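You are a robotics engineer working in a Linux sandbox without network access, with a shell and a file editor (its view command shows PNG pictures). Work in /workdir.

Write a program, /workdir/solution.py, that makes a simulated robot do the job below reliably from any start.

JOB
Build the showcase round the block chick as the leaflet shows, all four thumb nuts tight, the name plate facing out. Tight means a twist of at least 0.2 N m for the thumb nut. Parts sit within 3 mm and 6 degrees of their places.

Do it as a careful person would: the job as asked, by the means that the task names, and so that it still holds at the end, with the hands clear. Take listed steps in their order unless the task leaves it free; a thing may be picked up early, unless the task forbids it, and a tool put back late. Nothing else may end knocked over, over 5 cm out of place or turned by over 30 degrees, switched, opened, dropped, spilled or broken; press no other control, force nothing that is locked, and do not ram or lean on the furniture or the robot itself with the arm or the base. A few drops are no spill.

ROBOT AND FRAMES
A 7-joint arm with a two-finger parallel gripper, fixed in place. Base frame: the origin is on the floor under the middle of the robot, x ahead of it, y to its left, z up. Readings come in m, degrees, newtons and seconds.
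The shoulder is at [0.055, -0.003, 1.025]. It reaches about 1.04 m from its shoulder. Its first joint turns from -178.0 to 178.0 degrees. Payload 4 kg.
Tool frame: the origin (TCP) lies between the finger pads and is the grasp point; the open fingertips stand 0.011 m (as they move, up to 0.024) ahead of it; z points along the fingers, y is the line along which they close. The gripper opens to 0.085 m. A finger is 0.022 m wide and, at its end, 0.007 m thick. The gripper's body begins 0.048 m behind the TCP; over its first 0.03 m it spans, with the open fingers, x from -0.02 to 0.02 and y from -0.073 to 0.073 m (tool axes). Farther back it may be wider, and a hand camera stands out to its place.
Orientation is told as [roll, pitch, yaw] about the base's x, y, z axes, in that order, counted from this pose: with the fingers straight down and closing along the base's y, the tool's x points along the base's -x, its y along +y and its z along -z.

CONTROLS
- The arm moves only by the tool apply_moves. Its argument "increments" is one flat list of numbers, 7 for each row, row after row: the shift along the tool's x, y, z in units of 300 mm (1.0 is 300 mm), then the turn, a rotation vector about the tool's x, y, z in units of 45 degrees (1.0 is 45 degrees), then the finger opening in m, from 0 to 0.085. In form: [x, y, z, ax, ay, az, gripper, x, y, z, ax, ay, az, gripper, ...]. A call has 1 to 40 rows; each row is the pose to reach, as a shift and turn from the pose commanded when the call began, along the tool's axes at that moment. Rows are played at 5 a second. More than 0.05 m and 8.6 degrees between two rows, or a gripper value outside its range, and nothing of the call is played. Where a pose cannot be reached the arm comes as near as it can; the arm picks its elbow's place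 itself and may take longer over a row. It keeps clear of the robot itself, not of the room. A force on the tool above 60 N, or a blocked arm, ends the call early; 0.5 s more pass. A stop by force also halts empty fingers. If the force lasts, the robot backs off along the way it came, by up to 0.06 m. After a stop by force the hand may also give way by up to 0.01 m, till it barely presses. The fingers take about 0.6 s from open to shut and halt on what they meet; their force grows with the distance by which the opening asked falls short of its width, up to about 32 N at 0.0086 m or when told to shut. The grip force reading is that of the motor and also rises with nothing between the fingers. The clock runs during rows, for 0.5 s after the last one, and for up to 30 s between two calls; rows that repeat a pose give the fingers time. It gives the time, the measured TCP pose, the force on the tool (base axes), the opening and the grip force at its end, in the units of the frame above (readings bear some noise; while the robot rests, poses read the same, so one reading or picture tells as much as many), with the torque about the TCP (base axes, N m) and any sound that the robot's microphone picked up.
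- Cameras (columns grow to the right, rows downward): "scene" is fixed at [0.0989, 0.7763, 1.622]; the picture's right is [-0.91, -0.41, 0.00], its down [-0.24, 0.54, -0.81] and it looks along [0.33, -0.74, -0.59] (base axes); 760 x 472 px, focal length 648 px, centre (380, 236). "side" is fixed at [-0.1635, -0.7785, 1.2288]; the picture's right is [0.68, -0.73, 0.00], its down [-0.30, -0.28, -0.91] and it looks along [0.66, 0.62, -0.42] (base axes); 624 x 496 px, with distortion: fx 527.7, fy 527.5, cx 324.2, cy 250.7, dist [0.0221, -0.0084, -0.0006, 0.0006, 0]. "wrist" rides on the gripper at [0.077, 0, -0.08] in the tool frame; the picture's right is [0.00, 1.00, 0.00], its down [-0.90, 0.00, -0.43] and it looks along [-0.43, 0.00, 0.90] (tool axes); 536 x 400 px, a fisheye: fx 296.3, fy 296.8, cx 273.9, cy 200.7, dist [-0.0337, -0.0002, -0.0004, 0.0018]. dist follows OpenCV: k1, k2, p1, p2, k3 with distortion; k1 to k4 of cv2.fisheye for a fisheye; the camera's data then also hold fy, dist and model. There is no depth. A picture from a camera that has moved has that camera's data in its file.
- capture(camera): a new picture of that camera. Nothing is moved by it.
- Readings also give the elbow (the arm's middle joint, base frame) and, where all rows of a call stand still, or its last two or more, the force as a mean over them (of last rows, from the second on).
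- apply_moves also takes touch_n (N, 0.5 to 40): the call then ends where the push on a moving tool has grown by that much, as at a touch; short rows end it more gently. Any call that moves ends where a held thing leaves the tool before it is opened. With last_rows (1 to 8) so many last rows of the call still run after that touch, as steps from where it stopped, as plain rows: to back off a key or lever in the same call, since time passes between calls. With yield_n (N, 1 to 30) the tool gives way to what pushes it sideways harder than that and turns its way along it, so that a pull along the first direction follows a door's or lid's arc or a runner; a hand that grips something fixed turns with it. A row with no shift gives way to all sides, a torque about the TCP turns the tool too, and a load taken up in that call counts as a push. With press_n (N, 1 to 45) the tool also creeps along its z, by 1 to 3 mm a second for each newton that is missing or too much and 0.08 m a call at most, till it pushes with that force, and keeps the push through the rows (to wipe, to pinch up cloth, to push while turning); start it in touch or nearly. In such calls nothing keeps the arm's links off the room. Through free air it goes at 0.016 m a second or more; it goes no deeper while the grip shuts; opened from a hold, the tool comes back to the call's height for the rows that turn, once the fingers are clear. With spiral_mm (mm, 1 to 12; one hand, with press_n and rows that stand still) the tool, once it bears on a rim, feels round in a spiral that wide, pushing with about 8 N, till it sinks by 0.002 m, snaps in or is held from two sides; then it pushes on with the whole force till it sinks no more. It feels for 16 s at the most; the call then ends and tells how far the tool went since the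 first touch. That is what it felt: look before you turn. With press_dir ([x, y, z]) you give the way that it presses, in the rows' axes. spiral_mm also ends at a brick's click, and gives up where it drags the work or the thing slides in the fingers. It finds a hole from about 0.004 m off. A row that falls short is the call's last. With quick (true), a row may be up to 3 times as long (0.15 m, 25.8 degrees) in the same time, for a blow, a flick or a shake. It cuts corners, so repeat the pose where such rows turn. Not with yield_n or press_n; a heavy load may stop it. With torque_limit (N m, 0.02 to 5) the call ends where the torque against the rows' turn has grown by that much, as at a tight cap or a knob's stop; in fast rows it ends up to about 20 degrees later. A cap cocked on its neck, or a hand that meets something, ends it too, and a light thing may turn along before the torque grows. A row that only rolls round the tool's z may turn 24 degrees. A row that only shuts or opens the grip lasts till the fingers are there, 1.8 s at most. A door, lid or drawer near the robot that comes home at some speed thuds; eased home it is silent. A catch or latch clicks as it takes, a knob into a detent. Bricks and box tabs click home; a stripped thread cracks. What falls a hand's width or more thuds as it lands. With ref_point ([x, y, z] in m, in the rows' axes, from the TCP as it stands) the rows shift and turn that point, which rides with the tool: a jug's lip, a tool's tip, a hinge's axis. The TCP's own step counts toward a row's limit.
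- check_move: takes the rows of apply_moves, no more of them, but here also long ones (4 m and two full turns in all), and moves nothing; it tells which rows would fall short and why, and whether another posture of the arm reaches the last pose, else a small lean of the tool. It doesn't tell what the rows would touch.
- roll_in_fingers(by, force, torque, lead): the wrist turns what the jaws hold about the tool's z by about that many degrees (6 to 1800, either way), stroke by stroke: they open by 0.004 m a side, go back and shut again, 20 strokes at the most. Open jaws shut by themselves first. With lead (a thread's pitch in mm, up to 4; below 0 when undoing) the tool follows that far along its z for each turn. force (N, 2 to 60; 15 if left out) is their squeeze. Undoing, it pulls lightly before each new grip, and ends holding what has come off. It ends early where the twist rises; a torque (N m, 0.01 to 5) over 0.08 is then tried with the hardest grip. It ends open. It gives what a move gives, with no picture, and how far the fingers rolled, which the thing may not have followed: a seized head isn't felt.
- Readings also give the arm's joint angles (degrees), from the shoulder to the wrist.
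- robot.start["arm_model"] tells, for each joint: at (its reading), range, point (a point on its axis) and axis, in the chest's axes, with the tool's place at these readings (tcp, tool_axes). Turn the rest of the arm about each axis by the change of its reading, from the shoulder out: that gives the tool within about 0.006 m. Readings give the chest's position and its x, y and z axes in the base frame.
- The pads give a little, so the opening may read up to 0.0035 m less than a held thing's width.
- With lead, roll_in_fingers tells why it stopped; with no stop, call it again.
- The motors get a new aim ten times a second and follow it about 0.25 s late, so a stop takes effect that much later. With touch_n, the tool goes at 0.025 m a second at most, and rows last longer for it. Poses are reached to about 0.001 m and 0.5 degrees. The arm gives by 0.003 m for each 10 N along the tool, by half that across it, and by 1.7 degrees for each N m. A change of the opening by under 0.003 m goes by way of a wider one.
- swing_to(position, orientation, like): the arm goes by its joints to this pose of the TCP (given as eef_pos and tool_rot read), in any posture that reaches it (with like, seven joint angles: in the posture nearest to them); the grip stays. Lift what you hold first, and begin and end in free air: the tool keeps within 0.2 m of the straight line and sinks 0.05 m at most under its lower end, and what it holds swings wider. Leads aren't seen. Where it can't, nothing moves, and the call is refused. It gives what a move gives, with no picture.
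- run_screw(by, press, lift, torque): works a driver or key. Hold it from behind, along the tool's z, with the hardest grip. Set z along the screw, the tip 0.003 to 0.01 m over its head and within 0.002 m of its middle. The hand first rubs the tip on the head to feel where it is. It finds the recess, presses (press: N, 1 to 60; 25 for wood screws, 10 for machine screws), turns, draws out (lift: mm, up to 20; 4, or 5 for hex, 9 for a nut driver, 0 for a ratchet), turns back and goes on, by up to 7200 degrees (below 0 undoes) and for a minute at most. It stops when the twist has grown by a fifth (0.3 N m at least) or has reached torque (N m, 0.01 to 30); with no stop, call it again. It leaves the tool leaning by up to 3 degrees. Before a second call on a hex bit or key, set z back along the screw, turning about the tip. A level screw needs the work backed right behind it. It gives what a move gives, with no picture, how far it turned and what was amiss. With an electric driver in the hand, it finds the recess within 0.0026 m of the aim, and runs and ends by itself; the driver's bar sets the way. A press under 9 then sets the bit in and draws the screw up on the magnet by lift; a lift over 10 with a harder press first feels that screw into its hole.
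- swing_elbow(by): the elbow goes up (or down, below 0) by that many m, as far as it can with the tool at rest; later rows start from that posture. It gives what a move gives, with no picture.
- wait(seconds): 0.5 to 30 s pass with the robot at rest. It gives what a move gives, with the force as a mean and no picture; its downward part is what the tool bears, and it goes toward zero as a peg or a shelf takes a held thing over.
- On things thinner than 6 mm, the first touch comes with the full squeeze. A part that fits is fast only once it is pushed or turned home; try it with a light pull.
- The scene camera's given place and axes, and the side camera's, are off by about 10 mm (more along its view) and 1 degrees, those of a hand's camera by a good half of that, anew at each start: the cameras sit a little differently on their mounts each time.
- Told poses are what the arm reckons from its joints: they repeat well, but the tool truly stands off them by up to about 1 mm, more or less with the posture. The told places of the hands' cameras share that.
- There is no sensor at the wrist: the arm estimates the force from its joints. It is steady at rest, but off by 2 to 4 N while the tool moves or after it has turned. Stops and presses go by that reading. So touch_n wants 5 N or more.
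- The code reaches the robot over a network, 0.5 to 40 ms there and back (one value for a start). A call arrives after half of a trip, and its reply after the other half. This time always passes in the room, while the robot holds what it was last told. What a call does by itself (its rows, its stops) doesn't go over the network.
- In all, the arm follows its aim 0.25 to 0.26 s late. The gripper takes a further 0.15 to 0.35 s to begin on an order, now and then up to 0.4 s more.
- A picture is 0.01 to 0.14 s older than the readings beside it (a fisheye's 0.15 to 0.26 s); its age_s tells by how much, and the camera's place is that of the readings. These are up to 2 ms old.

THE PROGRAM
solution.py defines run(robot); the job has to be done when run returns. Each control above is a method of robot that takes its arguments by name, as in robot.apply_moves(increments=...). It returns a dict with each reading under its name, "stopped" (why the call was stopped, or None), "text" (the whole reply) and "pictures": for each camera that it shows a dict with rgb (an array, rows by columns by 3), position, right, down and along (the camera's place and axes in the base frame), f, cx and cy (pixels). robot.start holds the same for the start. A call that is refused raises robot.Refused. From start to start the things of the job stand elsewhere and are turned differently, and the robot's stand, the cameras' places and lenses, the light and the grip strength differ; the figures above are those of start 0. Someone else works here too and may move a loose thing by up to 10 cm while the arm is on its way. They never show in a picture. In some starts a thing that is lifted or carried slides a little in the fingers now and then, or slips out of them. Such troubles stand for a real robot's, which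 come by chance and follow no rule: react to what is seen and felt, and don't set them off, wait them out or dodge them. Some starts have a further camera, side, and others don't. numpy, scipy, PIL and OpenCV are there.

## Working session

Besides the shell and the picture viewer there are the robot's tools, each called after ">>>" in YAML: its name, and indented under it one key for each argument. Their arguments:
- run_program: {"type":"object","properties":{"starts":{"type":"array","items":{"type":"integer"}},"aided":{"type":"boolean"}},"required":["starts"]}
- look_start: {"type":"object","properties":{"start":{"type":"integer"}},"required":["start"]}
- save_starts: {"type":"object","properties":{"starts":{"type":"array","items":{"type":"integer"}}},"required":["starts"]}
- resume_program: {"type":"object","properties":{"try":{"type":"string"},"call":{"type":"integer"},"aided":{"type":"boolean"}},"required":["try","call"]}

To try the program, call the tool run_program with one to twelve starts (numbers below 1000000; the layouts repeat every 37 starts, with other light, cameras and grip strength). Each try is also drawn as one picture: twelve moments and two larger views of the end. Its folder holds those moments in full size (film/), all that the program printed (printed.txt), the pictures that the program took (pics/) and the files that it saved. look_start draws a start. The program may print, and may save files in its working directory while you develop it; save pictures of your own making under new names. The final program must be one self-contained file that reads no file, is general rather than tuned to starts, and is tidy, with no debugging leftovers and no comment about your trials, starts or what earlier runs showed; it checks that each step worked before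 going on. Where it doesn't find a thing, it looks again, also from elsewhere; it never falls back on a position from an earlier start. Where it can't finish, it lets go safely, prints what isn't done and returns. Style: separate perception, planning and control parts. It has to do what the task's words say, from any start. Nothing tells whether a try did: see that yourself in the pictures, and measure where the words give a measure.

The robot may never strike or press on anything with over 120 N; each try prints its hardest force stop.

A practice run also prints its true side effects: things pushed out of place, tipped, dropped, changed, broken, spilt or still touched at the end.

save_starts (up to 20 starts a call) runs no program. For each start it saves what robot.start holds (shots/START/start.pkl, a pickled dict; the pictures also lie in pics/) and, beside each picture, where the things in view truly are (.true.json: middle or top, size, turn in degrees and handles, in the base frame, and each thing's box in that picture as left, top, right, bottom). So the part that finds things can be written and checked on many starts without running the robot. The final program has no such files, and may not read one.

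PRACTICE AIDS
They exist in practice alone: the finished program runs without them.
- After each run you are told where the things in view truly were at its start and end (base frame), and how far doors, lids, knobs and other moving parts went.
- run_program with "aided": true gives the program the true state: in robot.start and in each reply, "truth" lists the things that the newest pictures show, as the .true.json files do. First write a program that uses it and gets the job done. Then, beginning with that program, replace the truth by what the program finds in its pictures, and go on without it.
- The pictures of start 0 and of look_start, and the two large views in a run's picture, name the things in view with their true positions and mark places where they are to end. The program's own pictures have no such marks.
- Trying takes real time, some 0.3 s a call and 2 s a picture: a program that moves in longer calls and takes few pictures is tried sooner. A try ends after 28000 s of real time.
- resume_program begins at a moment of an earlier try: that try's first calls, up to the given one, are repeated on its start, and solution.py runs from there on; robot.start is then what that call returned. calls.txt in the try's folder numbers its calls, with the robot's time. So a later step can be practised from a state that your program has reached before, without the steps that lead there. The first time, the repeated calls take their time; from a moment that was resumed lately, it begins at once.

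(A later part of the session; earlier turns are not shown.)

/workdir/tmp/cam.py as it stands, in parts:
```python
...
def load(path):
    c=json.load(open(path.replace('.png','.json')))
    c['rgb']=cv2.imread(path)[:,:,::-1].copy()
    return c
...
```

```bash
cd /workdir; ls runs/003_start0 runs/003_start0/*/; cat runs/003_start0/printed.txt | head -50; cat runs/003_start0/calls.txt | head -20
```

```text
runs/003_start0:
calls.txt
film
film.png
leaf0.pkl
leaf1.pkl
leaf10.pkl
leaf11.pkl
leaf2.pkl
leaf3.pkl
leaf4.pkl
leaf5.pkl
leaf6.pkl
leaf7.pkl
leaf8.pkl
leaf9.pkl
part0.pkl
part1.pkl
part2.pkl
part3.pkl
part4.pkl
part5.pkl
part6.pkl
part7.pkl
pics
printed.txt
solution.py
top0.pkl

runs/003_start0/film/:
00_0s.png
01_7s.png
02_12s.png
03_12s.png
04_18s.png
05_24s.png
06_29s.png
07_35s.png
08_40s.png
09_40s.png
10_47s.png
11_51s.png

runs/003_start0/pics/:
000_scene.json
000_scene.png
000_side.json
000_side.png
000_wrist.json
000_wrist.png
002_wrist.json
002_wrist.png
006_wrist.json
006_wrist.png
009_wrist.json
009_wrist.png
013_wrist.json
013_wrist.png
016_wrist.json
016_wrist.png
019_wrist.json
019_wrist.png
023_wrist.json
023_wrist.png
026_wrist.json
026_wrist.png
030_wrist.json
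030_wrist.png
033_wrist.json
033_wrist.png
037_wrist.json
037_wrist.png
040_wrist.json
040_wrist.png
043_wrist.json
043_wrist.png
047_wrist.json
047_wrist.png
049_wrist.json
049_wrist.png
052_wrist.json
052_wrist.png
054_wrist.json
054_wrist.png
056_wrist.json
056_wrist.png
059_wrist.json
059_wrist.png
061_wrist.json
061_wrist.png
063_wrist.json
063_wrist.png
time_s: 2.4
eef_pos: [0.3495, -0.2012, 1.0801]
tool_rot: [0.0, 0.0, 0.1]
contact_force: [1.3, -0.2, -0.1]
wrist_torque: [-0.08, 0.19, 0.01]
opening: 0.0851
grasp_force: 0.1
joint angles: [-40.7, 6.1, -6.4, 93.8, 0.7, 80.2, -145.7]
elbow: [0.0902, -0.033, 1.443]
joints allow a turn about the tool's z of: [30.0, -330.0]
chest position: [0.0, 0.0, 1.0248]
chest axes: [[1.0, 0.0, 0.0], [0.0, 1.0, 0.0], [0.0, 0.0, 1.0]]
{'stopped': None, 'text': "time_s: 2.4\neef_pos: [0.3495, -0.2012, 1.0801]\ntool_rot: [0.0, 0.0, 0.1]\ncontact_force: [1.3, -0.2, -0.1]\nwrist_torque: [-0.08, 0.19, 0.01]\nopening: 0.0851\ngrasp_force: 0.1\njoint angles: [-40.7, 6.1, -6.4, 93.8, 0.7, 80.2, -145.7]\nelbow: [0.0902, -0.033, 1.443]\njoints allow a turn about the tool's z of: [30.0, -330.0]\nchest position: [0.0, 0.0, 1.0248]\nchest axes: [[1.0, 0.0, 0.0], [0.0, 1.0, 0.0], [0.0, 0.0, 1.0]]", 'time_s': 2.4, 'eef_pos': [0.3495, -0.2012, 1.0801], 'tool_rot': [0.0, 0.0, 0.1], 'contact_force': [1.3, -0.2, -0.1], 'wrist_torque': [-0.08, 0.19, 0.01], 'opening': 0.0851, 'grasp_force': 0.1, 'joint angles': [-40.7, 6.1, -6.4, 93.8, 0.7, 80.2, -145.7], 'elbow': [0.0902, -0.033, 1.443], "joints allow a turn about the tool's z of": [30.0, -330.0], 'chest position': [0.0, 0.0, 1.0248], 'chest axes': [[1.0, 0.0, 0.0], [0.0, 1.0, 0.0], [0.0, 0.0, 1.0]], 'truth': [{'name': 'showcase base', 'centre': [0.485, -0.189, 0.816], 'size': [0.176, 0.196, 0.134], 'yaw':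 7.0, 'tilt': 0, 'foot_top_z': [0.749, 0.883]}, {'name': 'thrust bearing', 'centre': [0.469, -0.358, 0.754], 'size': [0.042, 0.042, 0.01], 'yaw': 166.0, 'tilt': 0, 'foot_top_z': [0.749, 0.759]}, {'name': 'red turntable', 'centre': [0.38, -0.525, 0.762], 'size': [0.096, 0.096, 0.027], 'yaw': -90.0, 'tilt': 0, 'foot_top_z': [0.749, 0.776]}, {'name': 'block chick', 'centre': [0.532, -0.373, 0.776], 'size': [0.04, 0.048, 0.054], 'yaw': 7.0, 'tilt': 0, 'foot_top_z': [0.749, 0.803]}, {'name': 'showcase lid', 'centre': [0.535, -0.505, 0.765], 'size': [0.164, 0.164, 0.032], 'yaw': -90.0, 'tilt': 0, 'foot_top_z': [0.749, 0.781]}, {'name': 'slotted post', 'centre': [0.37, -0.045, 0.799], 'size': [0.022, 0.022, 0.1], 'yaw': -90.0, 'tilt': 0, 'foot_top_z': [0.749, 0.849]}, {'name': 'clear pane', 'centre': [0.385, 0.09, 0.797], 'size': [0.123, 0.004, 0.095], 'yaw': -90.0, 'tilt': 0, 'foot_top_z': [0.749, 0.844]}, {'name': 'slotted post', 'centre': [0.44, -0.045, 0.799], 'size': [0.022, 0.022, 0.1], 'yaw': -90.0, 'tilt': 0, 'foot_top_z': [0.749, 0.849]}, {'name': 'clear pane', 'centre': [0.445, 0.09, 0.797], 'size': [0.123, 0.004, 0.095], 'yaw': -90.0, 'tilt': 0, 'foot_top_z': [0.749, 0.844]}, {'name': 'slotted post', 'centre': [0.51, -0.045, 0.799], 'size': [0.022, 0.022, 0.1], 'yaw': -90.0, 'tilt': 0, 'foot_top_z': [0.749, 0.849]}, {'name': 'clear pane', 'centre': [0.505, 0.09, 0.797], 'size': [0.123, 0.004, 0.095], 'yaw': -90.0, 'tilt': 0, 'foot_top_z': [0.749, 0.844]}, {'name': 'slotted post', 'centre': [0.58, -0.045, 0.799], 'size': [0.022, 0.022, 0.1], 'yaw': -90.0, 'tilt': 0, 'foot_top_z': [0.749, 0.849]}, {'name': 'clear pane', 'centre': [0.565, 0.09, 0.797], 'size': [0.123, 0.004, 0.095], 'yaw': -90.0, 'tilt': 0, 'foot_top_z': [0.749, 0.844]}, {'name': 'name plate', 'centre':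 [0.585, -0.365, 0.763], 'size': [0.072, 0.004, 0.028], 'yaw': -90.0, 'tilt': 0, 'foot_top_z': [0.749, 0.777]}, {'name': 'thumb nut', 'centre': [0.297, -0.384, 0.747], 'size': [0.027, 0.027, 0.014], 'yaw': 74.0, 'tilt': 0, 'foot_top_z': [0.74, 0.754]}, {'name': 'thumb nut', 'centre': [0.289, -0.276, 0.747], 'size': [0.027, 0.027, 0.014], 'yaw': 69.0, 'tilt': 0, 'foot_top_z': [0.74, 0.754]}], 'pictures': []}
(array([-0.5, -1.2,  0.1]), array([0. , 0. , 0.1])) 2.262472152709961
{'stopped': None, 'text': 'taken', 'taken': '', 'truth': [{'name': 'showcase base', 'centre': [0.485, -0.189, 0.816], 'size': [0.176, 0.196, 0.134], 'yaw': 7.0, 'tilt': 0, 'foot_top_z': [0.749, 0.883]}, {'name': 'thrust bearing', 'centre': [0.469, -0.358, 0.754], 'size': [0.042, 0.042, 0.01], 'yaw': 166.0, 'tilt': 0, 'foot_top_z': [0.749, 0.759]}, {'name': 'red turntable', 'centre': [0.38, -0.525, 0.762], 'size': [0.096, 0.096, 0.027], 'yaw': -90.0, 'tilt': 0, 'foot_top_z': [0.749, 0.776]}, {'name': 'block chick', 'centre': [0.532, -0.373, 0.776], 'size': [0.04, 0.048, 0.054], 'yaw': 7.0, 'tilt': 0, 'foot_top_z': [0.749, 0.803]}, {'name': 'showcase lid', 'centre': [0.535, -0.505, 0.765], 'size': [0.164, 0.164, 0.032], 'yaw': -90.0, 'tilt': 0, 'foot_top_z': [0.749, 0.781]}, {'name': 'slotted post', 'centre': [0.37, -0.045, 0.799], 'size': [0.022, 0.022, 0.1], 'yaw': -90.0, 'tilt': 0, 'foot_top_z': [0.749, 0.849]}, {'name': 'clear pane', 'centre': [0.385, 0.09, 0.797], 'size': [0.123, 0.004, 0.095], 'yaw': -90.0, 'tilt': 0, 'foot_top_z': [0.749, 0.844]}, {'name': 'slotted post', 'centre': [0.44, -0.045, 0.799], 'size': [0.022, 0.022, 0.1], 'yaw': -90.0, 'tilt': 0, 'foot_top_z': [0.749, 0.849]}, {'name': 'clear pane', 'centre': [0.445, 0.09, 0.797], 'size': [0.123, 0.004, 0.095], 'yaw': -90.0, 'tilt':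 0, 'foot_top_z': [0.749, 0.844]}, {'name': 'slotted post', 'centre': [0.51, -0.045, 0.799], 'size': [0.022, 0.022, 0.1], 'yaw': -90.0, 'tilt': 0, 'foot_top_z': [0.749, 0.849]}, {'name': 'clear pane', 'centre': [0.505, 0.09, 0.797], 'size': [0.123, 0.004, 0.095], 'yaw': -90.0, 'tilt': 0, 'foot_top_z': [0.749, 0.844]}, {'name': 'slotted post', 'centre': [0.58, -0.045, 0.799], 'size': [0.022, 0.022, 0.1], 'yaw': -90.0, 'tilt': 0, 'foot_top_z': [0.749, 0.849]}, {'name': 'clear pane', 'centre': [0.565, 0.09, 0.797], 'size': [0.123, 0.004, 0.095], 'yaw': -90.0, 'tilt': 0, 'foot_top_z': [0.749, 0.844]}, {'name': 'name plate', 'centre': [0.585, -0.365, 0.763], 'size': [0.072, 0.004, 0.028], 'yaw': -90.0, 'tilt': 0, 'foot_top_z': [0.749, 0.777]}, {'name': 'thumb nut', 'centre': [0.297, -0.384, 0.747], 'size': [0.027, 0.027, 0.014], 'yaw': 74.0, 'tilt': 0, 'foot_top_z': [0.74, 0.754]}, {'name': 'thumb nut', 'centre': [0.289, -0.276, 0.747], 'size': [0.027, 0.027, 0.014], 'yaw': 69.0, 'tilt': 0, 'foot_top_z': [0.74, 0.754]}], 'pictures': ['wrist'], 'arm': {'stopped': None, 'text': "time_s: 2.4\neef_pos: [0.3495, -0.2012, 1.0801]\ntool_rot: [0.0, 0.0, 0.1]\ncontact_force: [1.3, -0.2, -0.1]\nwrist_torque: [-0.08, 0.19, 0.01]\nopening: 0.0851\ngrasp_force: 0.1\njoint angles: [-40.7, 6.1, -6.4, 93.8, 0.7, 80.2, -145.7]\nelbow: [0.0902, -0.033, 1.443]\njoints allow a turn about the tool's z of: [30.0, -330.0]\nchest position: [0.0, 0.0, 1.0248]\nchest axes: [[1.0, 0.0, 0.0], [0.0, 1.0, 0.0], [0.0, 0.0, 1.0]]", 'time_s': 2.4, 'eef_pos': [0.3495, -0.2012, 1.0801], 'tool_rot': [0.0, 0.0, 0.1], 'contact_force': [1.3, -0.2, -0.1], 'wrist_torque': [-0.08, 0.19, 0.01], 'opening': 0.0851, 'grasp_force': 0.1, 'joint angles': [-40.7, 6.1, -6.4, 93.8, 0.7, 80.2, -145.7], 'elbow': [0.0902, -0.033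, 1.443], "joints allow a turn about the tool's z of": [30.0, -330.0], 'chest position': [0.0, 0.0, 1.0248], 'chest axes': [[1.0, 0.0, 0.0], [0.0, 1.0, 0.0], [0.0, 0.0, 1.0]], 'truth': [{'name': 'showcase base', 'centre': [0.485, -0.189, 0.816], 'size': [0.176, 0.196, 0.134], 'yaw': 7.0, 'tilt': 0, 'foot_top_z': [0.749, 0.883]}, {'name': 'thrust bearing', 'centre': [0.469, -0.358, 0.754], 'size': [0.042, 0.042, 0.01], 'yaw': 166.0, 'tilt': 0, 'foot_top_z': [0.749, 0.759]}, {'name': 'red turntable', 'centre': [0.38, -0.525, 0.762], 'size': [0.096, 0.096, 0.027], 'yaw': -90.0, 'tilt': 0, 'foot_top_z': [0.749, 0.776]}, {'name': 'block chick', 'centre': [0.532, -0.373, 0.776], 'size': [0.04, 0.048, 0.054], 'yaw': 7.0, 'tilt': 0, 'foot_top_z': [0.749, 0.803]}, {'name': 'showcase lid', 'centre': [0.535, -0.505, 0.765], 'size': [0.164, 0.164, 0.032], 'yaw': -90.0, 'tilt': 0, 'foot_top_z': [0.749, 0.781]}, {'name': 'slotted post', 'centre': [0.37, -0.045, 0.799], 'size': [0.022, 0.022, 0.1], 'yaw': -90.0, 'tilt': 0, 'foot_top_z': [0.749, 0.849]}, {'name': 'clear pane', 'centre': [0.385, 0.09, 0.797], 'size': [0.123, 0.004, 0.095], 'yaw': -90.0, 'tilt': 0, 'foot_top_z': [0.749, 0.844]}, {'name': 'slotted post', 'centre': [0.44, -0.045, 0.799], 'size': [0.022, 0.022, 0.1], 'yaw': -90.0, 'tilt': 0, 'foot_top_z': [0.749, 0.849]}, {'name': 'clear pane', 'centre': [0.445, 0.09, 0.797], 'size': [0.123, 0.004, 0.095], 'yaw': -90.0, 'tilt': 0, 'foot_top_z': [0.749, 0.844]}, {'name': 'slotted post', 'centre': [0.51, -0.045, 0.799], 'size': [0.022, 0.022, 0.1], 'yaw': -90.0, 'tilt': 0, 'foot_top_z': [0.749, 0.849]}, {'name': 'clear pane', 'centre': [0.505, 0.09, 0.797], 'size': [0.123, 0.004, 0.095], 'yaw': -90.0, 'tilt': 0, 'foot_top_z': [0.749, 0.844]}, {'name': 'slotted post', 'centre':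 [0.58, -0.045, 0.799], 'size': [0.022, 0.022, 0.1], 'yaw': -90.0, 'tilt': 0, 'foot_top_z': [0.749, 0.849]}, {'name': 'clear pane', 'centre': [0.565, 0.09, 0.797], 'size': [0.123, 0.004, 0.095], 'yaw': -90.0, 'tilt': 0, 'foot_top_z': [0.749, 0.844]}, {'name': 'name plate', 'centre': [0.585, -0.365, 0.763], 'size': [0.072, 0.004, 0.028], 'yaw': -90.0, 'tilt': 0, 'foot_top_z': [0.749, 0.777]}, {'name': 'thumb nut', 'centre': [0.297, -0.384, 0.747], 'size': [0.027, 0.027, 0.014], 'yaw': 74.0, 'tilt': 0, 'foot_top_z': [0.74, 0.754]}, {'name': 'thumb nut', 'centre': [0.289, -0.276, 0.747], 'size': [0.027, 0.027, 0.014], 'yaw': 69.0, 'tilt': 0, 'foot_top_z': [0.74, 0.754]}]}} 3.736201763153076
[ 0.84296599 -0.0557689   1.05774334]
None (array([-58.37, -18.63,   2.16]), array([0.61, 2.18, 2.22])) [10.9, 63.0, 100.4, 29.3, -86.1, 100.3, -175.3]
[ 0.80996599 -0.1502689   1.05774334]
None (array([-55.07, -19.03,   2.16]), array([0.79, 2.12, 2.38])) [5.6, 62.4, 100.1, 37.0, -86.1, 100.5, -162.5]
[ 0.77696599 -0.2447689   1.05774334]
None (array([-50.47, -19.93,   2.96]), array([0.73, 2.25, 2.35])) [-4.2, 62.0, 98.7, 35.6, -87.8, 101.1, -155.1]
[ 0.74396599 -0.3392689   1.05774334]
None (array([-46.27, -21.53,   4.16]), array([0.73, 2.25, 2.45])) [-18.3, 61.4, 92.5, 25.1, -88.1, 100.8, -153.1]
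[ 0.70705364 -0.32509242  0.98819835]
None (array([-50.05, -22.31,   5.2 ]), array([0.34, 1.95, 2.35])) [-4.6, 66.4, 98.9, 57.8, -87.7, 97.1, -133.0]
[ 0.74005364 -0.23059242  0.98819835]
None (array([-53.75, -21.71,   4.5 ]), array([0.43, 2.24, 2.25])) [7.1, 66.9, 101.6, 62.7, -86.0, 96.6, -139.0]
[ 0.77305364 -0.13609242  0.98819835]
None (array([-57.55, -19.31,   5.3 ]), array([0.43, 2.24, 2.25])) [17.2, 67.7, 103.4, 63.0, -84.9, 96.0, -148.0]
[ 0.80605364 -0.04159242  0.98819835]
None (array([-61.45, -18.81,   3.6 ]), array([0.52, 2.21, 2.28])) [24.6, 68.9, 104.4, 58.6, -84.9, 95.7, -159.5]
[ 0.7691413  -0.02741594  0.91865335]
None (array([-64.84, -19.28,   5.75]), array([0.46, 2.02, 2.38])) [32.6, 74.3, 104.3, 77.3, -86.6, 91.0, -149.8]
[ 0.7361413  -0.12191594  0.91865335]
None (array([-61.04, -20.98,   6.35]), array([0.61, 2.18, 2.32])) [23.9, 72.8, 103.1, 81.1, -86.9, 91.8, -137.5]
[ 0.7031413  -0.21641594  0.91865335]
None (array([-56.64, -21.98,   6.65]), array([0.61, 2.18, 2.42])) [13.3, 71.4, 101.1, 80.7, -87.6, 92.4, -127.7]
[ 0.6701413  -0.31091594  0.91865335]
None (array([-53.34, -23.88,   7.65]), array([0.61, 2.18, 2.42])) [1.1, 70.8, 98.8, 75.8, -88.9, 93.5, -121.0]
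(array([-56.2, -30.6,  15.5]), array([0.46, 1.71, 2.49])) [15.9, 57.9, 101.8, 92.6, -55.3, 99.3, -94.6]
(array([-48.8, -30.4,  14.5]), array([0.35, 2.31, 2.29])) [-11.4, 60.3, 91.6, 69.6, -60.0, 101.8, -93.0]
(array([-49. , -28.7,  12.2]), array([0.35, 2.31, 2.29])) [-15.0, 61.3, 85.2, 55.7, -61.2, 103.0, -104.9]
(array([-43.5, -33.7,  15.6]), array([0.55, 2.21, 2.39])) [-36.5, 61.7, 81.2, 46.8, -61.1, 103.8, -92.9]
(array([-56.7, -27.7,  10.5]), array([-0.04,  2.1 ,  2.2 ])) [-48.1, 68.5, 77.1, 2.4, -74.4, 112.2, -126.6]
(array([-62.7, -35.9,  18.2]), array([-0.04,  1.8 ,  2.3 ])) [-10.3, 47.9, 95.1, 98.3, -46.0, 87.5, -67.9]
(array([-74.6, -29.5,  13.8]), array([-0.04,  2.1 ,  2.2 ])) [40.6, 59.1, 112.4, 106.8, -51.4, 100.0, -101.9]
(array([-80. , -30.2,  13.1]), array([-0.04,  2.1 ,  2.2 ])) [62.5, 58.1, 112.5, 108.2, -50.7, 99.5, -122.5]
1 2.4 s apply_moves
2 2.4 s capture
3 6.6 s apply_moves
4 7.7 s wait
5 7.7 s capture
6 8.9 s apply_moves
7 9.9 s wait
8 9.9 s capture
9 11.1 s apply_moves
10 12.1 s wait
11 12.2 s capture
12 13.3 s apply_moves
13 14.4 s wait
14 14.4 s capture
15 15.6 s apply_moves
16 16.6 s wait
17 16.6 s capture
18 17.9 s apply_moves
19 19.0 s wait
20 19.0 s capture
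```

View /workdir/runs/003_start0/film.png

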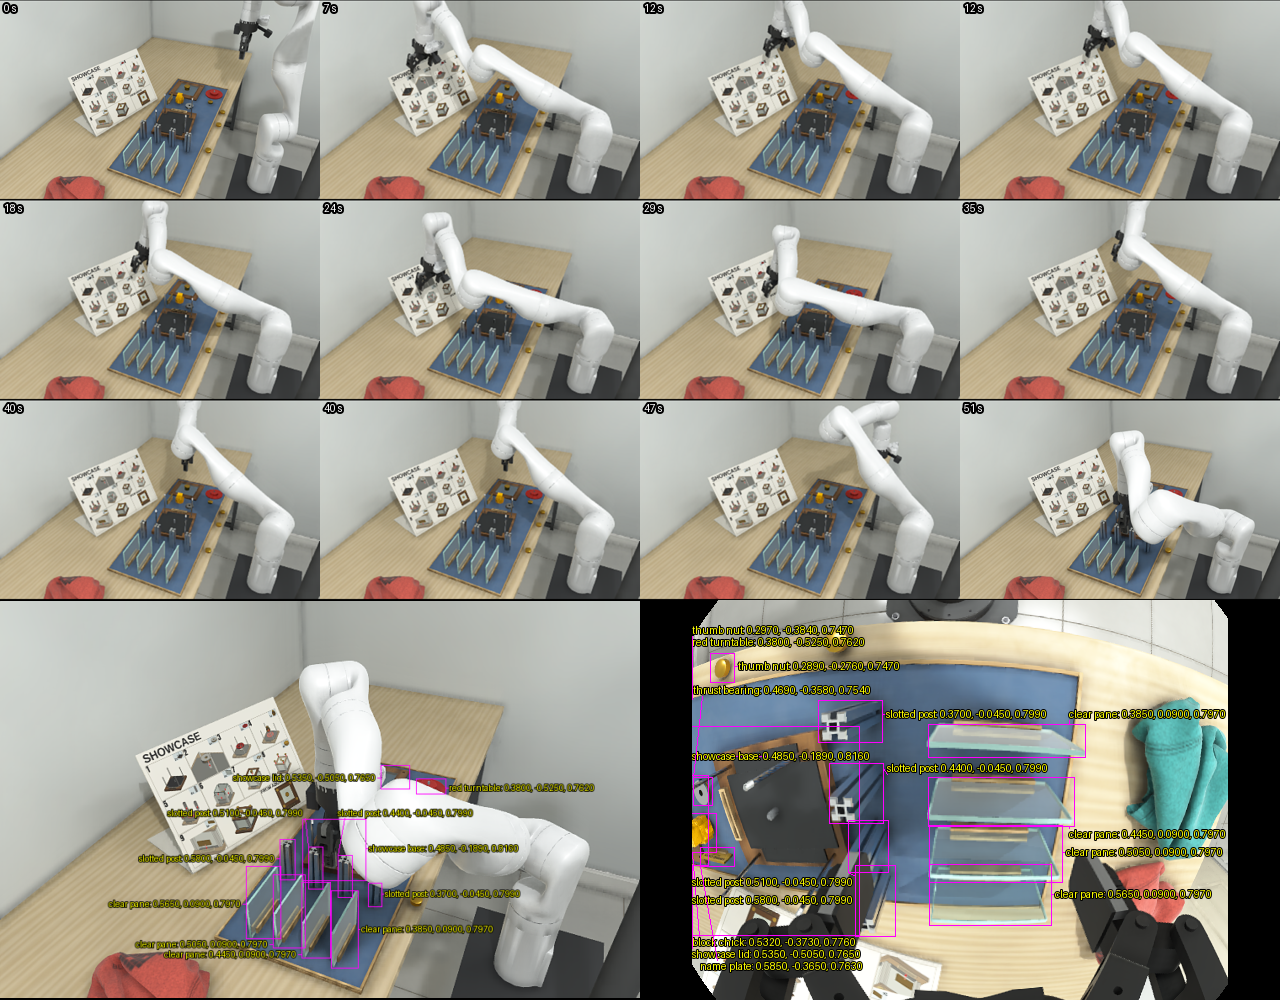

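```bash
cd /workdir; cat > tmp/leaf.py <<'E'
import sys,pickle; sys.path.insert(0,'tmp')
from cam import *
ims=[pickle.load(open(f'runs/003_start0/leaf{k}.pkl','rb'))['pictures']['wrist']['rgb'][::-1,::-1,::-1] for k in range(12)]
cv2.imwrite('tmp/l.png',np.vstack([np.hstack(ims[i*4:i*4+4]) for i in range(3)]))
E
python3 tmp/leaf.py
```

```text
(no output)
```

View /workdir/tmp/l.png

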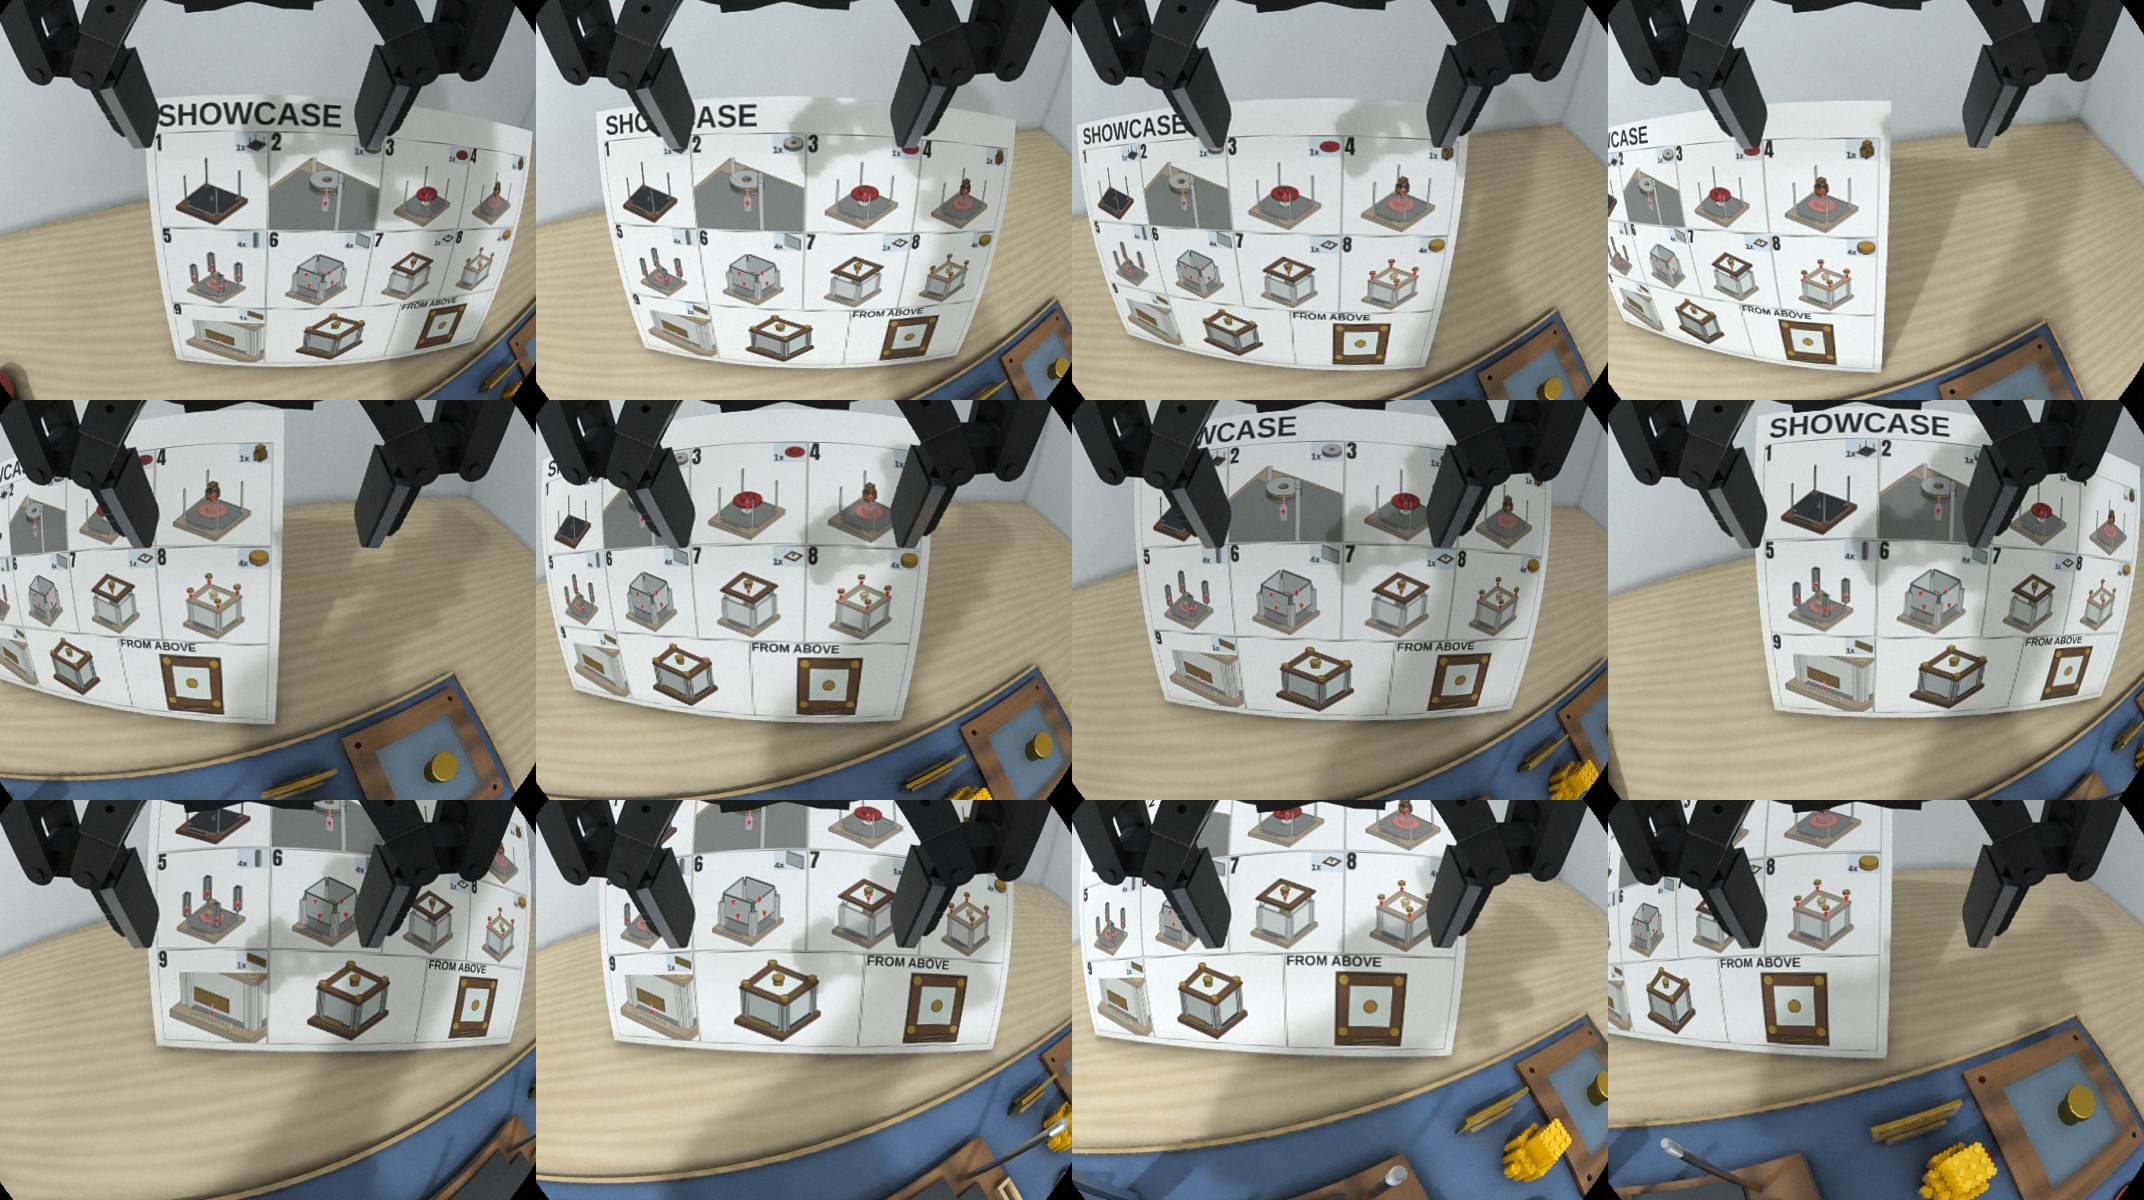

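```bash
cd /workdir; cat > tmp/leaf.py <<'E'
import sys,pickle; sys.path.insert(0,'tmp')
from cam import *
ims=[pickle.load(open(f'runs/003_start0/leaf{k}.pkl','rb'))['pictures']['wrist']['rgb'][::-1,::-1,::-1] for k in range(12)]
def cr(k,x,y): return cv2.resize(ims[k][y-55:y+55,x-60:x+60],None,fx=4,fy=4,interpolation=cv2.INTER_CUBIC)
cv2.imwrite('tmp/l.png',np.vstack([np.hstack([cr(7,210,95),cr(5,210,95),cr(4,212,95)]),np.hstack([cr(8,210,100),cr(8,210,200),cr(9,245,200)])]))
ims=[pickle.load(open(f'runs/003_start0/part{k}.pkl','rb'))['pictures']['wrist']['rgb'][:,:,::-1] for k in (0,2,4,6)]
cv2.imwrite('tmp/p.png',cv2.resize(np.vstack([np.hstack(ims[i*2:i*2+2]) for i in range(2)]),None,fx=1.7,fy=1.7,interpolation=cv2.INTER_CUBIC))
E
python3 tmp/leaf.py
```

```text
(no output)
```

View /workdir/tmp/l.png

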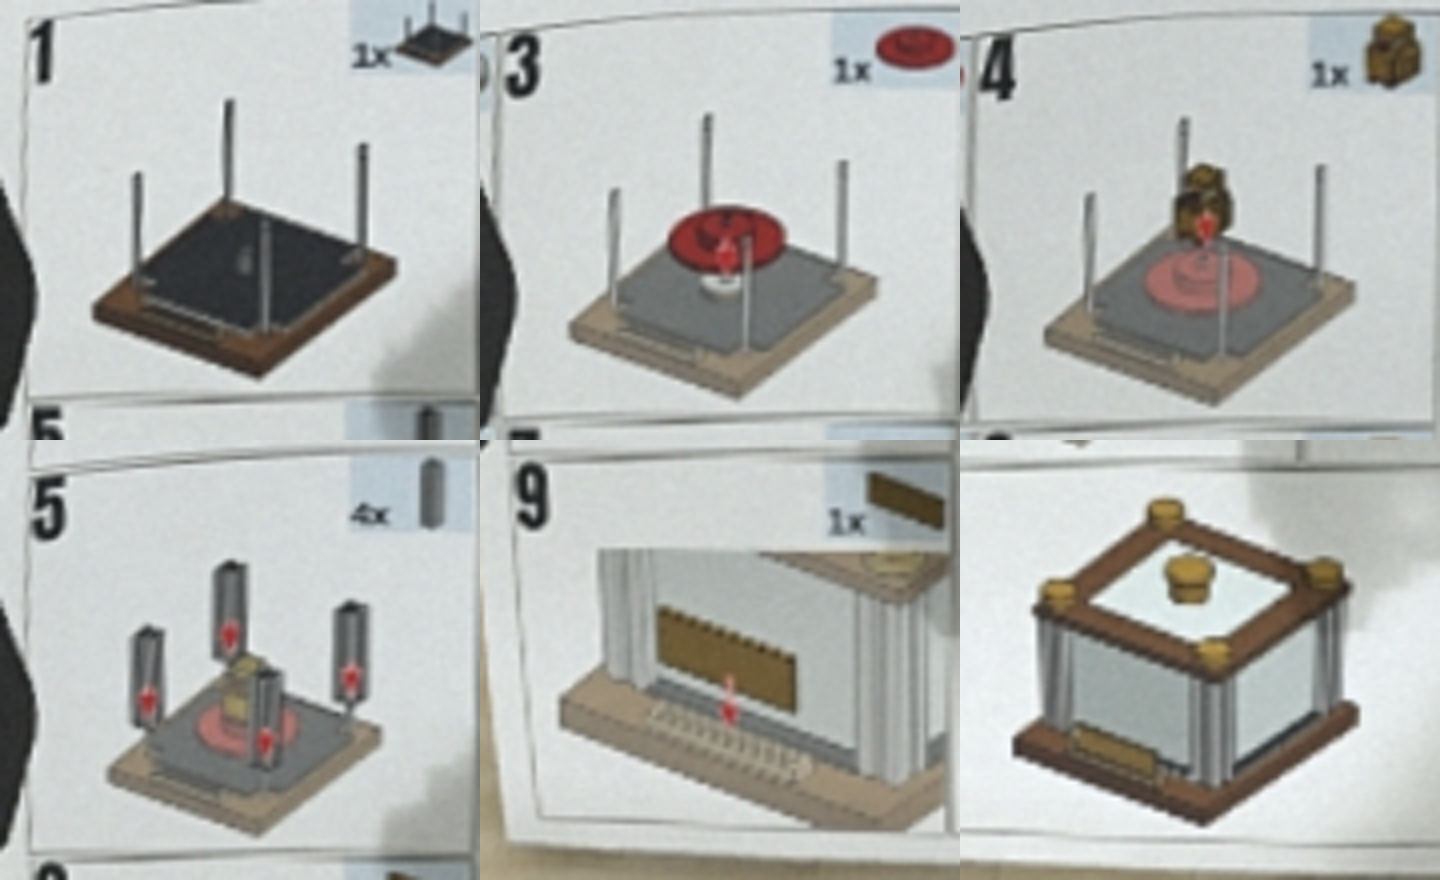

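View /workdir/tmp/p.png

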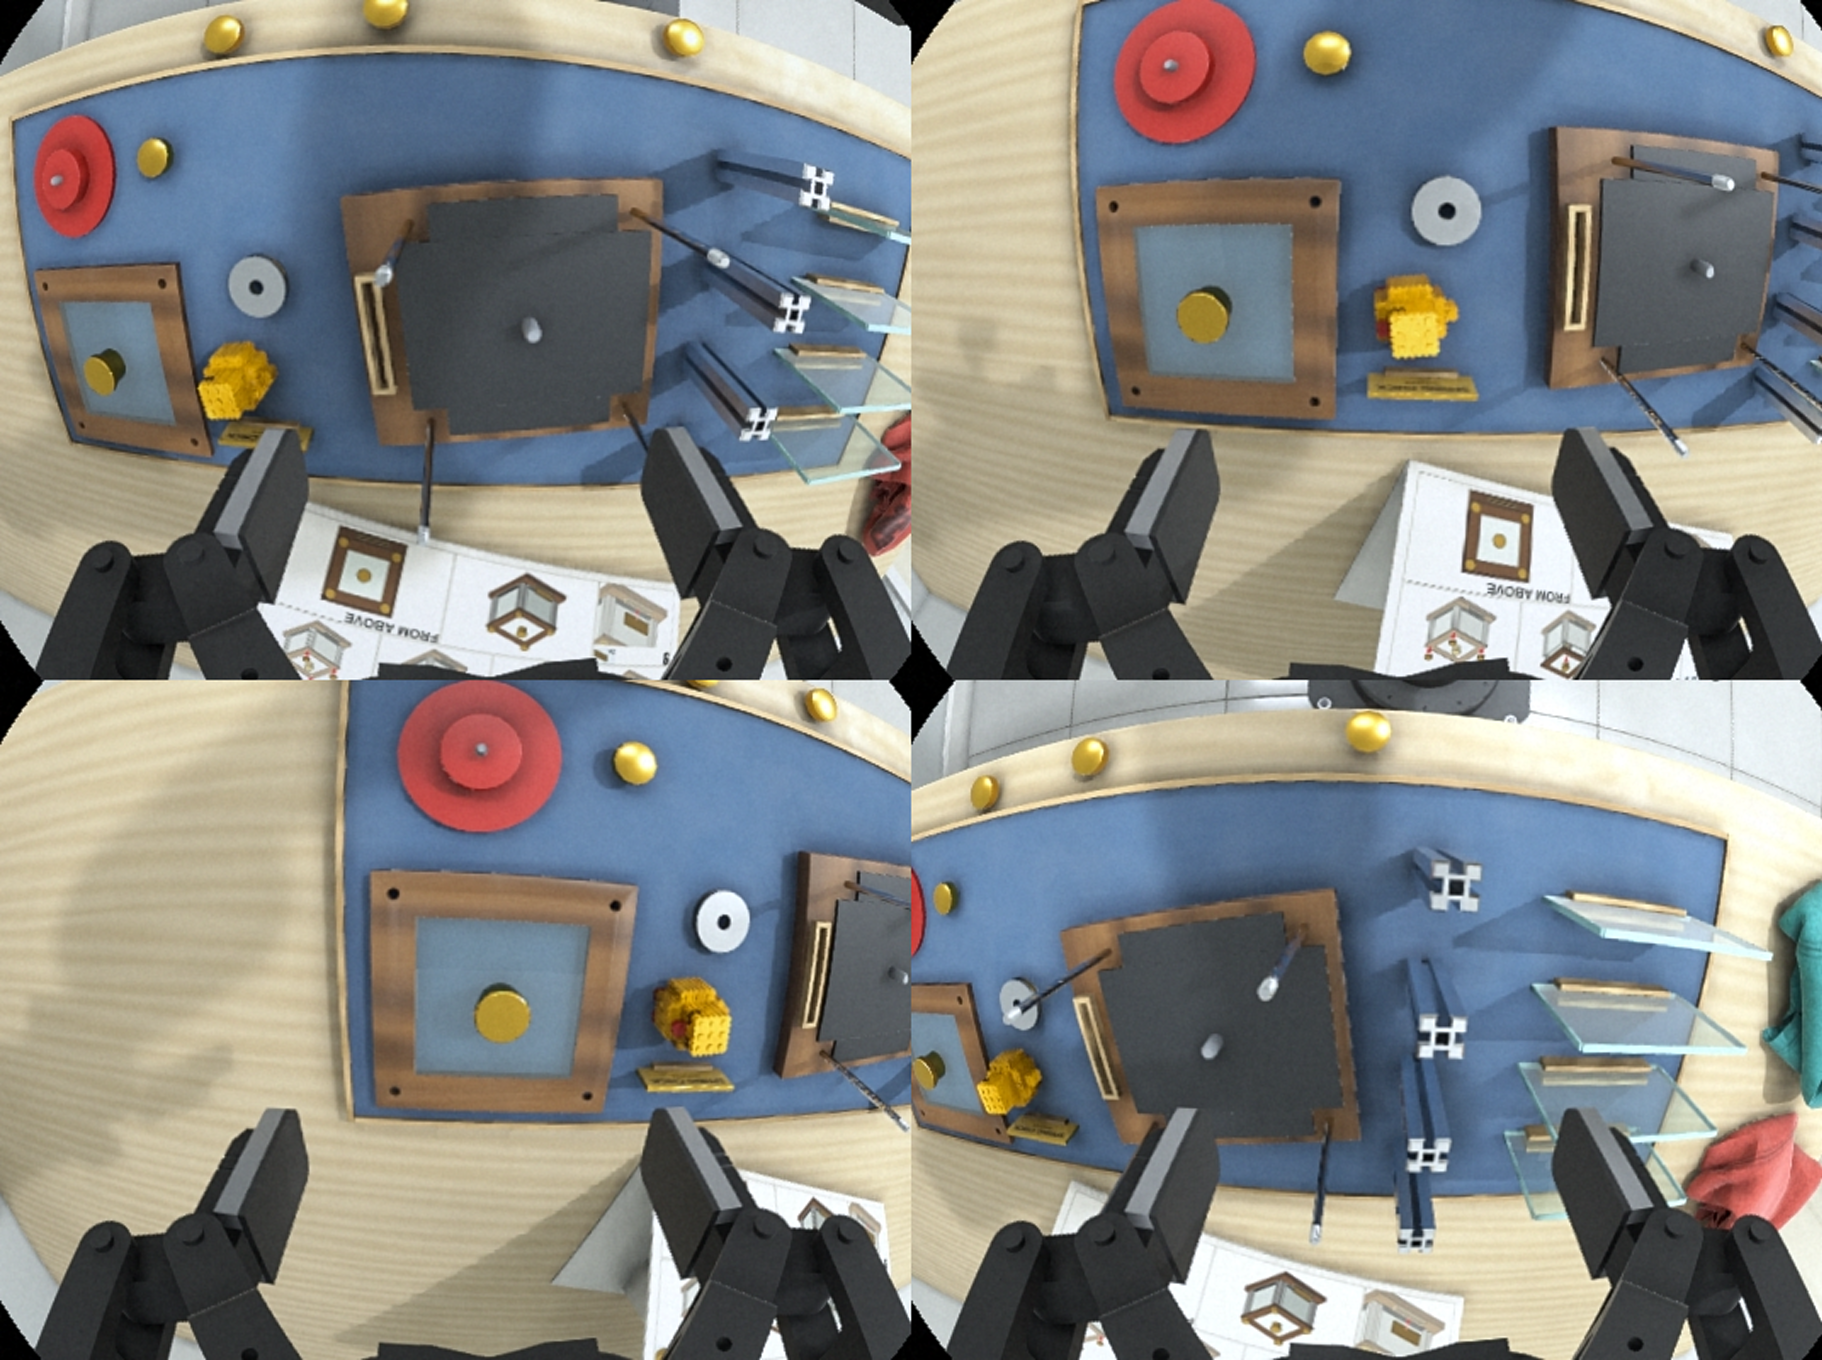

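```bash
cd /workdir; cat > dev/mini.py <<'E'
import numpy as np, cv2, pickle, time
from scipy.spatial.transform import Rotation as Rot
R0=np.diag([-1.,1,-1])
def rot_of(rpy): return Rot.from_euler('xyz',rpy,degrees=True).as_matrix()@R0
def rpy_of(R): return Rot.from_matrix(R@R0).as_euler('xyz',degrees=True)
def down(yaw,lean=0): return rot_of([0,0,yaw])@Rot.from_euler('y',lean,degrees=True).as_matrix()
def wrap(a): return (a+180)%360-180
CAM=np.array([0.077,0,-0.08]); CA=np.array([[0,1,0],[-0.9026,0,-0.4304],[-0.4304,0,0.9026]])
S=np.array([0.06,0,1.0248]);L1,L2,LW=0.4208,0.3145,0.3095
def ik(p,R):
    w=p-R[:,2]*LW-S; d=np.linalg.norm(w); az=np.arctan2(w[1],w[0])
    c=np.clip((d*d-L1*L1-L2*L2)/(2*L1*L2),-1,1); j4=np.arccos(c)
    j2=np.arctan2(np.hypot(w[0],w[1]),w[2])-np.arctan2(L2*np.sin(j4),L1+L2*c)
    F=Rot.from_euler('ZY',[az,j2+j4]).as_matrix()
    a,b,c=Rot.from_matrix(F.T@R).as_euler('ZYZ',degrees=True)
    return np.array([np.degrees(az),np.degrees(j2),0,np.degrees(j4),-a,b,wrap(-c-180)]),d
class Arm:
    def __init__(s,robot):
        s.r=robot; s.last=robot.start; s.g=0.085 if robot.start['opening']>0.08 else 0.0; s.sync()
    def sync(s):
        s.p=np.array(s.last['eef_pos'],float); s.R=rot_of(s.last['tool_rot']); s.f=np.array(s.last['contact_force'])
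    def take(s,r): s.last=r; s.sync(); return r
    def rows(s,way,step=0.045,ang=8):
        out=[];p,R=s.p,s.R
        for w in way:
            q,Q=np.array(w[0],float),w[1]; g=w[2] if len(w)>2 else s.g
            rv=Rot.from_matrix(R.T@Q).as_rotvec()
            n=max(1,int(np.ceil(max(np.linalg.norm(q-p)/step,np.degrees(np.linalg.norm(rv))/ang))))
            for i in range(1,n+1):
                out.append((p+(q-p)*i/n,R@Rot.from_rotvec(rv*i/n).as_matrix(),g))
            p,R=q,Q
        return out
    def play(s,rows,**kw):
        while rows:
            part,rows=rows[:40],rows[40:]
            inc=[]
            for q,Q,g in part:
                inc+=list(s.R.T@(q-s.p)/0.3)+list(np.degrees(Rot.from_matrix(s.R.T@Q).as_rotvec())/45)+[g]
            s.take(s.r.apply_moves(increments=[float(v) for v in inc],**kw))
            s.aim=part[-1]; s.g=part[-1][2]
            if s.last['stopped']: break
        return s.last
    def go(s,p,R=None,g=None,step=0.045,hold=2,**kw):
        rows=s.rows([(p,s.R if R is None else R,s.g if g is None else g)],step)
        return s.play(rows+rows[-1:]*hold,**kw)
    def exact(s,p,R=None,**kw):
        R=s.R if R is None else R
        s.go(p,R,**kw)
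        for _ in range(2):
            if np.linalg.norm(s.p-p)>0.0003: s.go(p,R)
    def swing(s,p,R):
        q,d=ik(np.array(p),R)
        s.aim=(np.array(p),R)
        return s.take(s.r.swing_to(position=[float(v) for v in p],orientation=[float(v) for v in rpy_of(R)],like=[float(v) for v in q]))
    def grip(s,g,n=1):
        return s.play([(s.p,s.R,g)]*n)
    def err(s):
        return np.round((s.p-s.aim[0])*1000,1), np.round(np.degrees(Rot.from_matrix(s.R@s.aim[1].T).as_rotvec()),2)
    def say(s,tag=''):
        r=s.last
        extra={k:v for k,v in r.items() if k not in('stopped','text','time_s','eef_pos','tool_rot','contact_force','wrist_torque','opening','grasp_force','joint angles','elbow','chest position','chest axes','truth','pictures',"joints allow a turn about the tool's z of")}
        print(tag,r['time_s'],r['eef_pos'],r['tool_rot'],'F',r['contact_force'],'T',r['wrist_torque'],'o',r['opening'],r['grasp_force'],r['stopped'] or '',extra or '')
    def snap(s,name,cam='wrist'):
        r=s.r.capture(camera=cam); r=dict(r); r['arm']={k:v for k,v in s.last.items() if k!='pictures'}
        pickle.dump(r,open(name+'.pkl','wb')); return r
def campose(target,yaw,tilt,dist):
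    """camera looks at target, its axis tilted from the vertical by tilt toward yaw"""
    R=down(yaw,25.5-tilt); look=R@CA[2]
    return np.array(target)-look*dist-R@CAM,R
E
python3 - <<'E'
import sys; sys.path.insert(0,'/workdir/dev')
from mini import *
print(ik(np.array([0.2418,-0.3674,1.1002]),down(0)))
print(ik(np.array([0.3495, -0.2012, 1.0801]),down(0)))
print(down(0,10)@CA[2], down(0,10)[:,2])
E
```

```text
(array([ -63.67248179,   13.24220747,    0.        ,   81.26432016,
         -0.        ,   85.49347237, -116.32751821]), np.float64(0.562300640227272))
(array([ -34.79896688,    5.8228021 ,    0.        ,   94.03228847,
         -0.        ,   80.14490943, -145.20103312]), np.float64(0.5073171887488144))
[ 0.26712641  0.         -0.96362565] [-0.17364818  0.         -0.98480775]
```

```bash
cd /workdir; cat dev/mini.py > solution.py; cat >> solution.py <<'E'
def run(robot):
    a=Arm(robot)
    V=[]
    B=[0.505,-0.015,0.77]
    for yaw in (40,90,135,180,225,270,320): V.append(('base',B,yaw,15,0.27))
    for yaw in (300,270): V.append(('baseo',B,yaw,40,0.28))
    for yaw in (90,60): V.append(('baseo',B,yaw,45,0.28))
    for yaw,t,d in ((90,10,0.17),(180,10,0.17),(270,10,0.17)): V.append(('tt',[0.38,-0.325,0.765],yaw,t,d))
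    V.append(('tto',[0.38,-0.325,0.765],90,60,0.18))
    V.append(('nuto',[0.288,-0.285,0.747],90,70,0.17))
    V.append(('nut',[0.288,-0.285,0.747],90,10,0.15))
    for yaw,t,d in ((90,10,0.2),(180,10,0.2),(270,10,0.2),(70,55,0.2)): V.append(('lid',[0.535,-0.305,0.76],yaw,t,d))
    for yaw,t,d in ((90,10,0.19),(180,10,0.2),(270,10,0.2),(20,50,0.17),(70,45,0.2)): V.append(('chick',[0.5,-0.165,0.78],yaw,t,d))
    for yaw,t,d in ((90,10,0.16),(180,10,0.16),(270,10,0.16)): V.append(('post',[0.44,0.155,0.849],yaw,t,d))
    for yaw,t,d in ((90,10,0.16),(180,10,0.16),(270,10,0.16),(270,45,0.22)): V.append(('pane',[0.445,0.29,0.844],yaw,t,d))
    for i,(n,t,yaw,tilt,d) in enumerate(V):
        p,R=campose(t,yaw,tilt,d)
        q,dd=ik(p,R)
        if dd>0.725 or abs(q[5])>112 or abs(q[6])>170 or q[3]>140: print('skip',i,n,np.round(q),dd); continue
        if a.p[2]<0.98: a.go([a.p[0],a.p[1],0.99],hold=0)
        try:
            a.swing([p[0],p[1],max(p[2],0.99)],R)
        except robot.Refused as e: print('refused',i,e); continue
        e1=a.err()
        a.go(p,R); e2=a.err()
        print(i,n,np.round(p,3),e1,e2,np.round(a.last['joint angles']),np.round(q),a.last['time_s'],a.last['stopped'])
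        a.snap(f'v{i:02d}_{n}')
E
```

```text
(no output)
```

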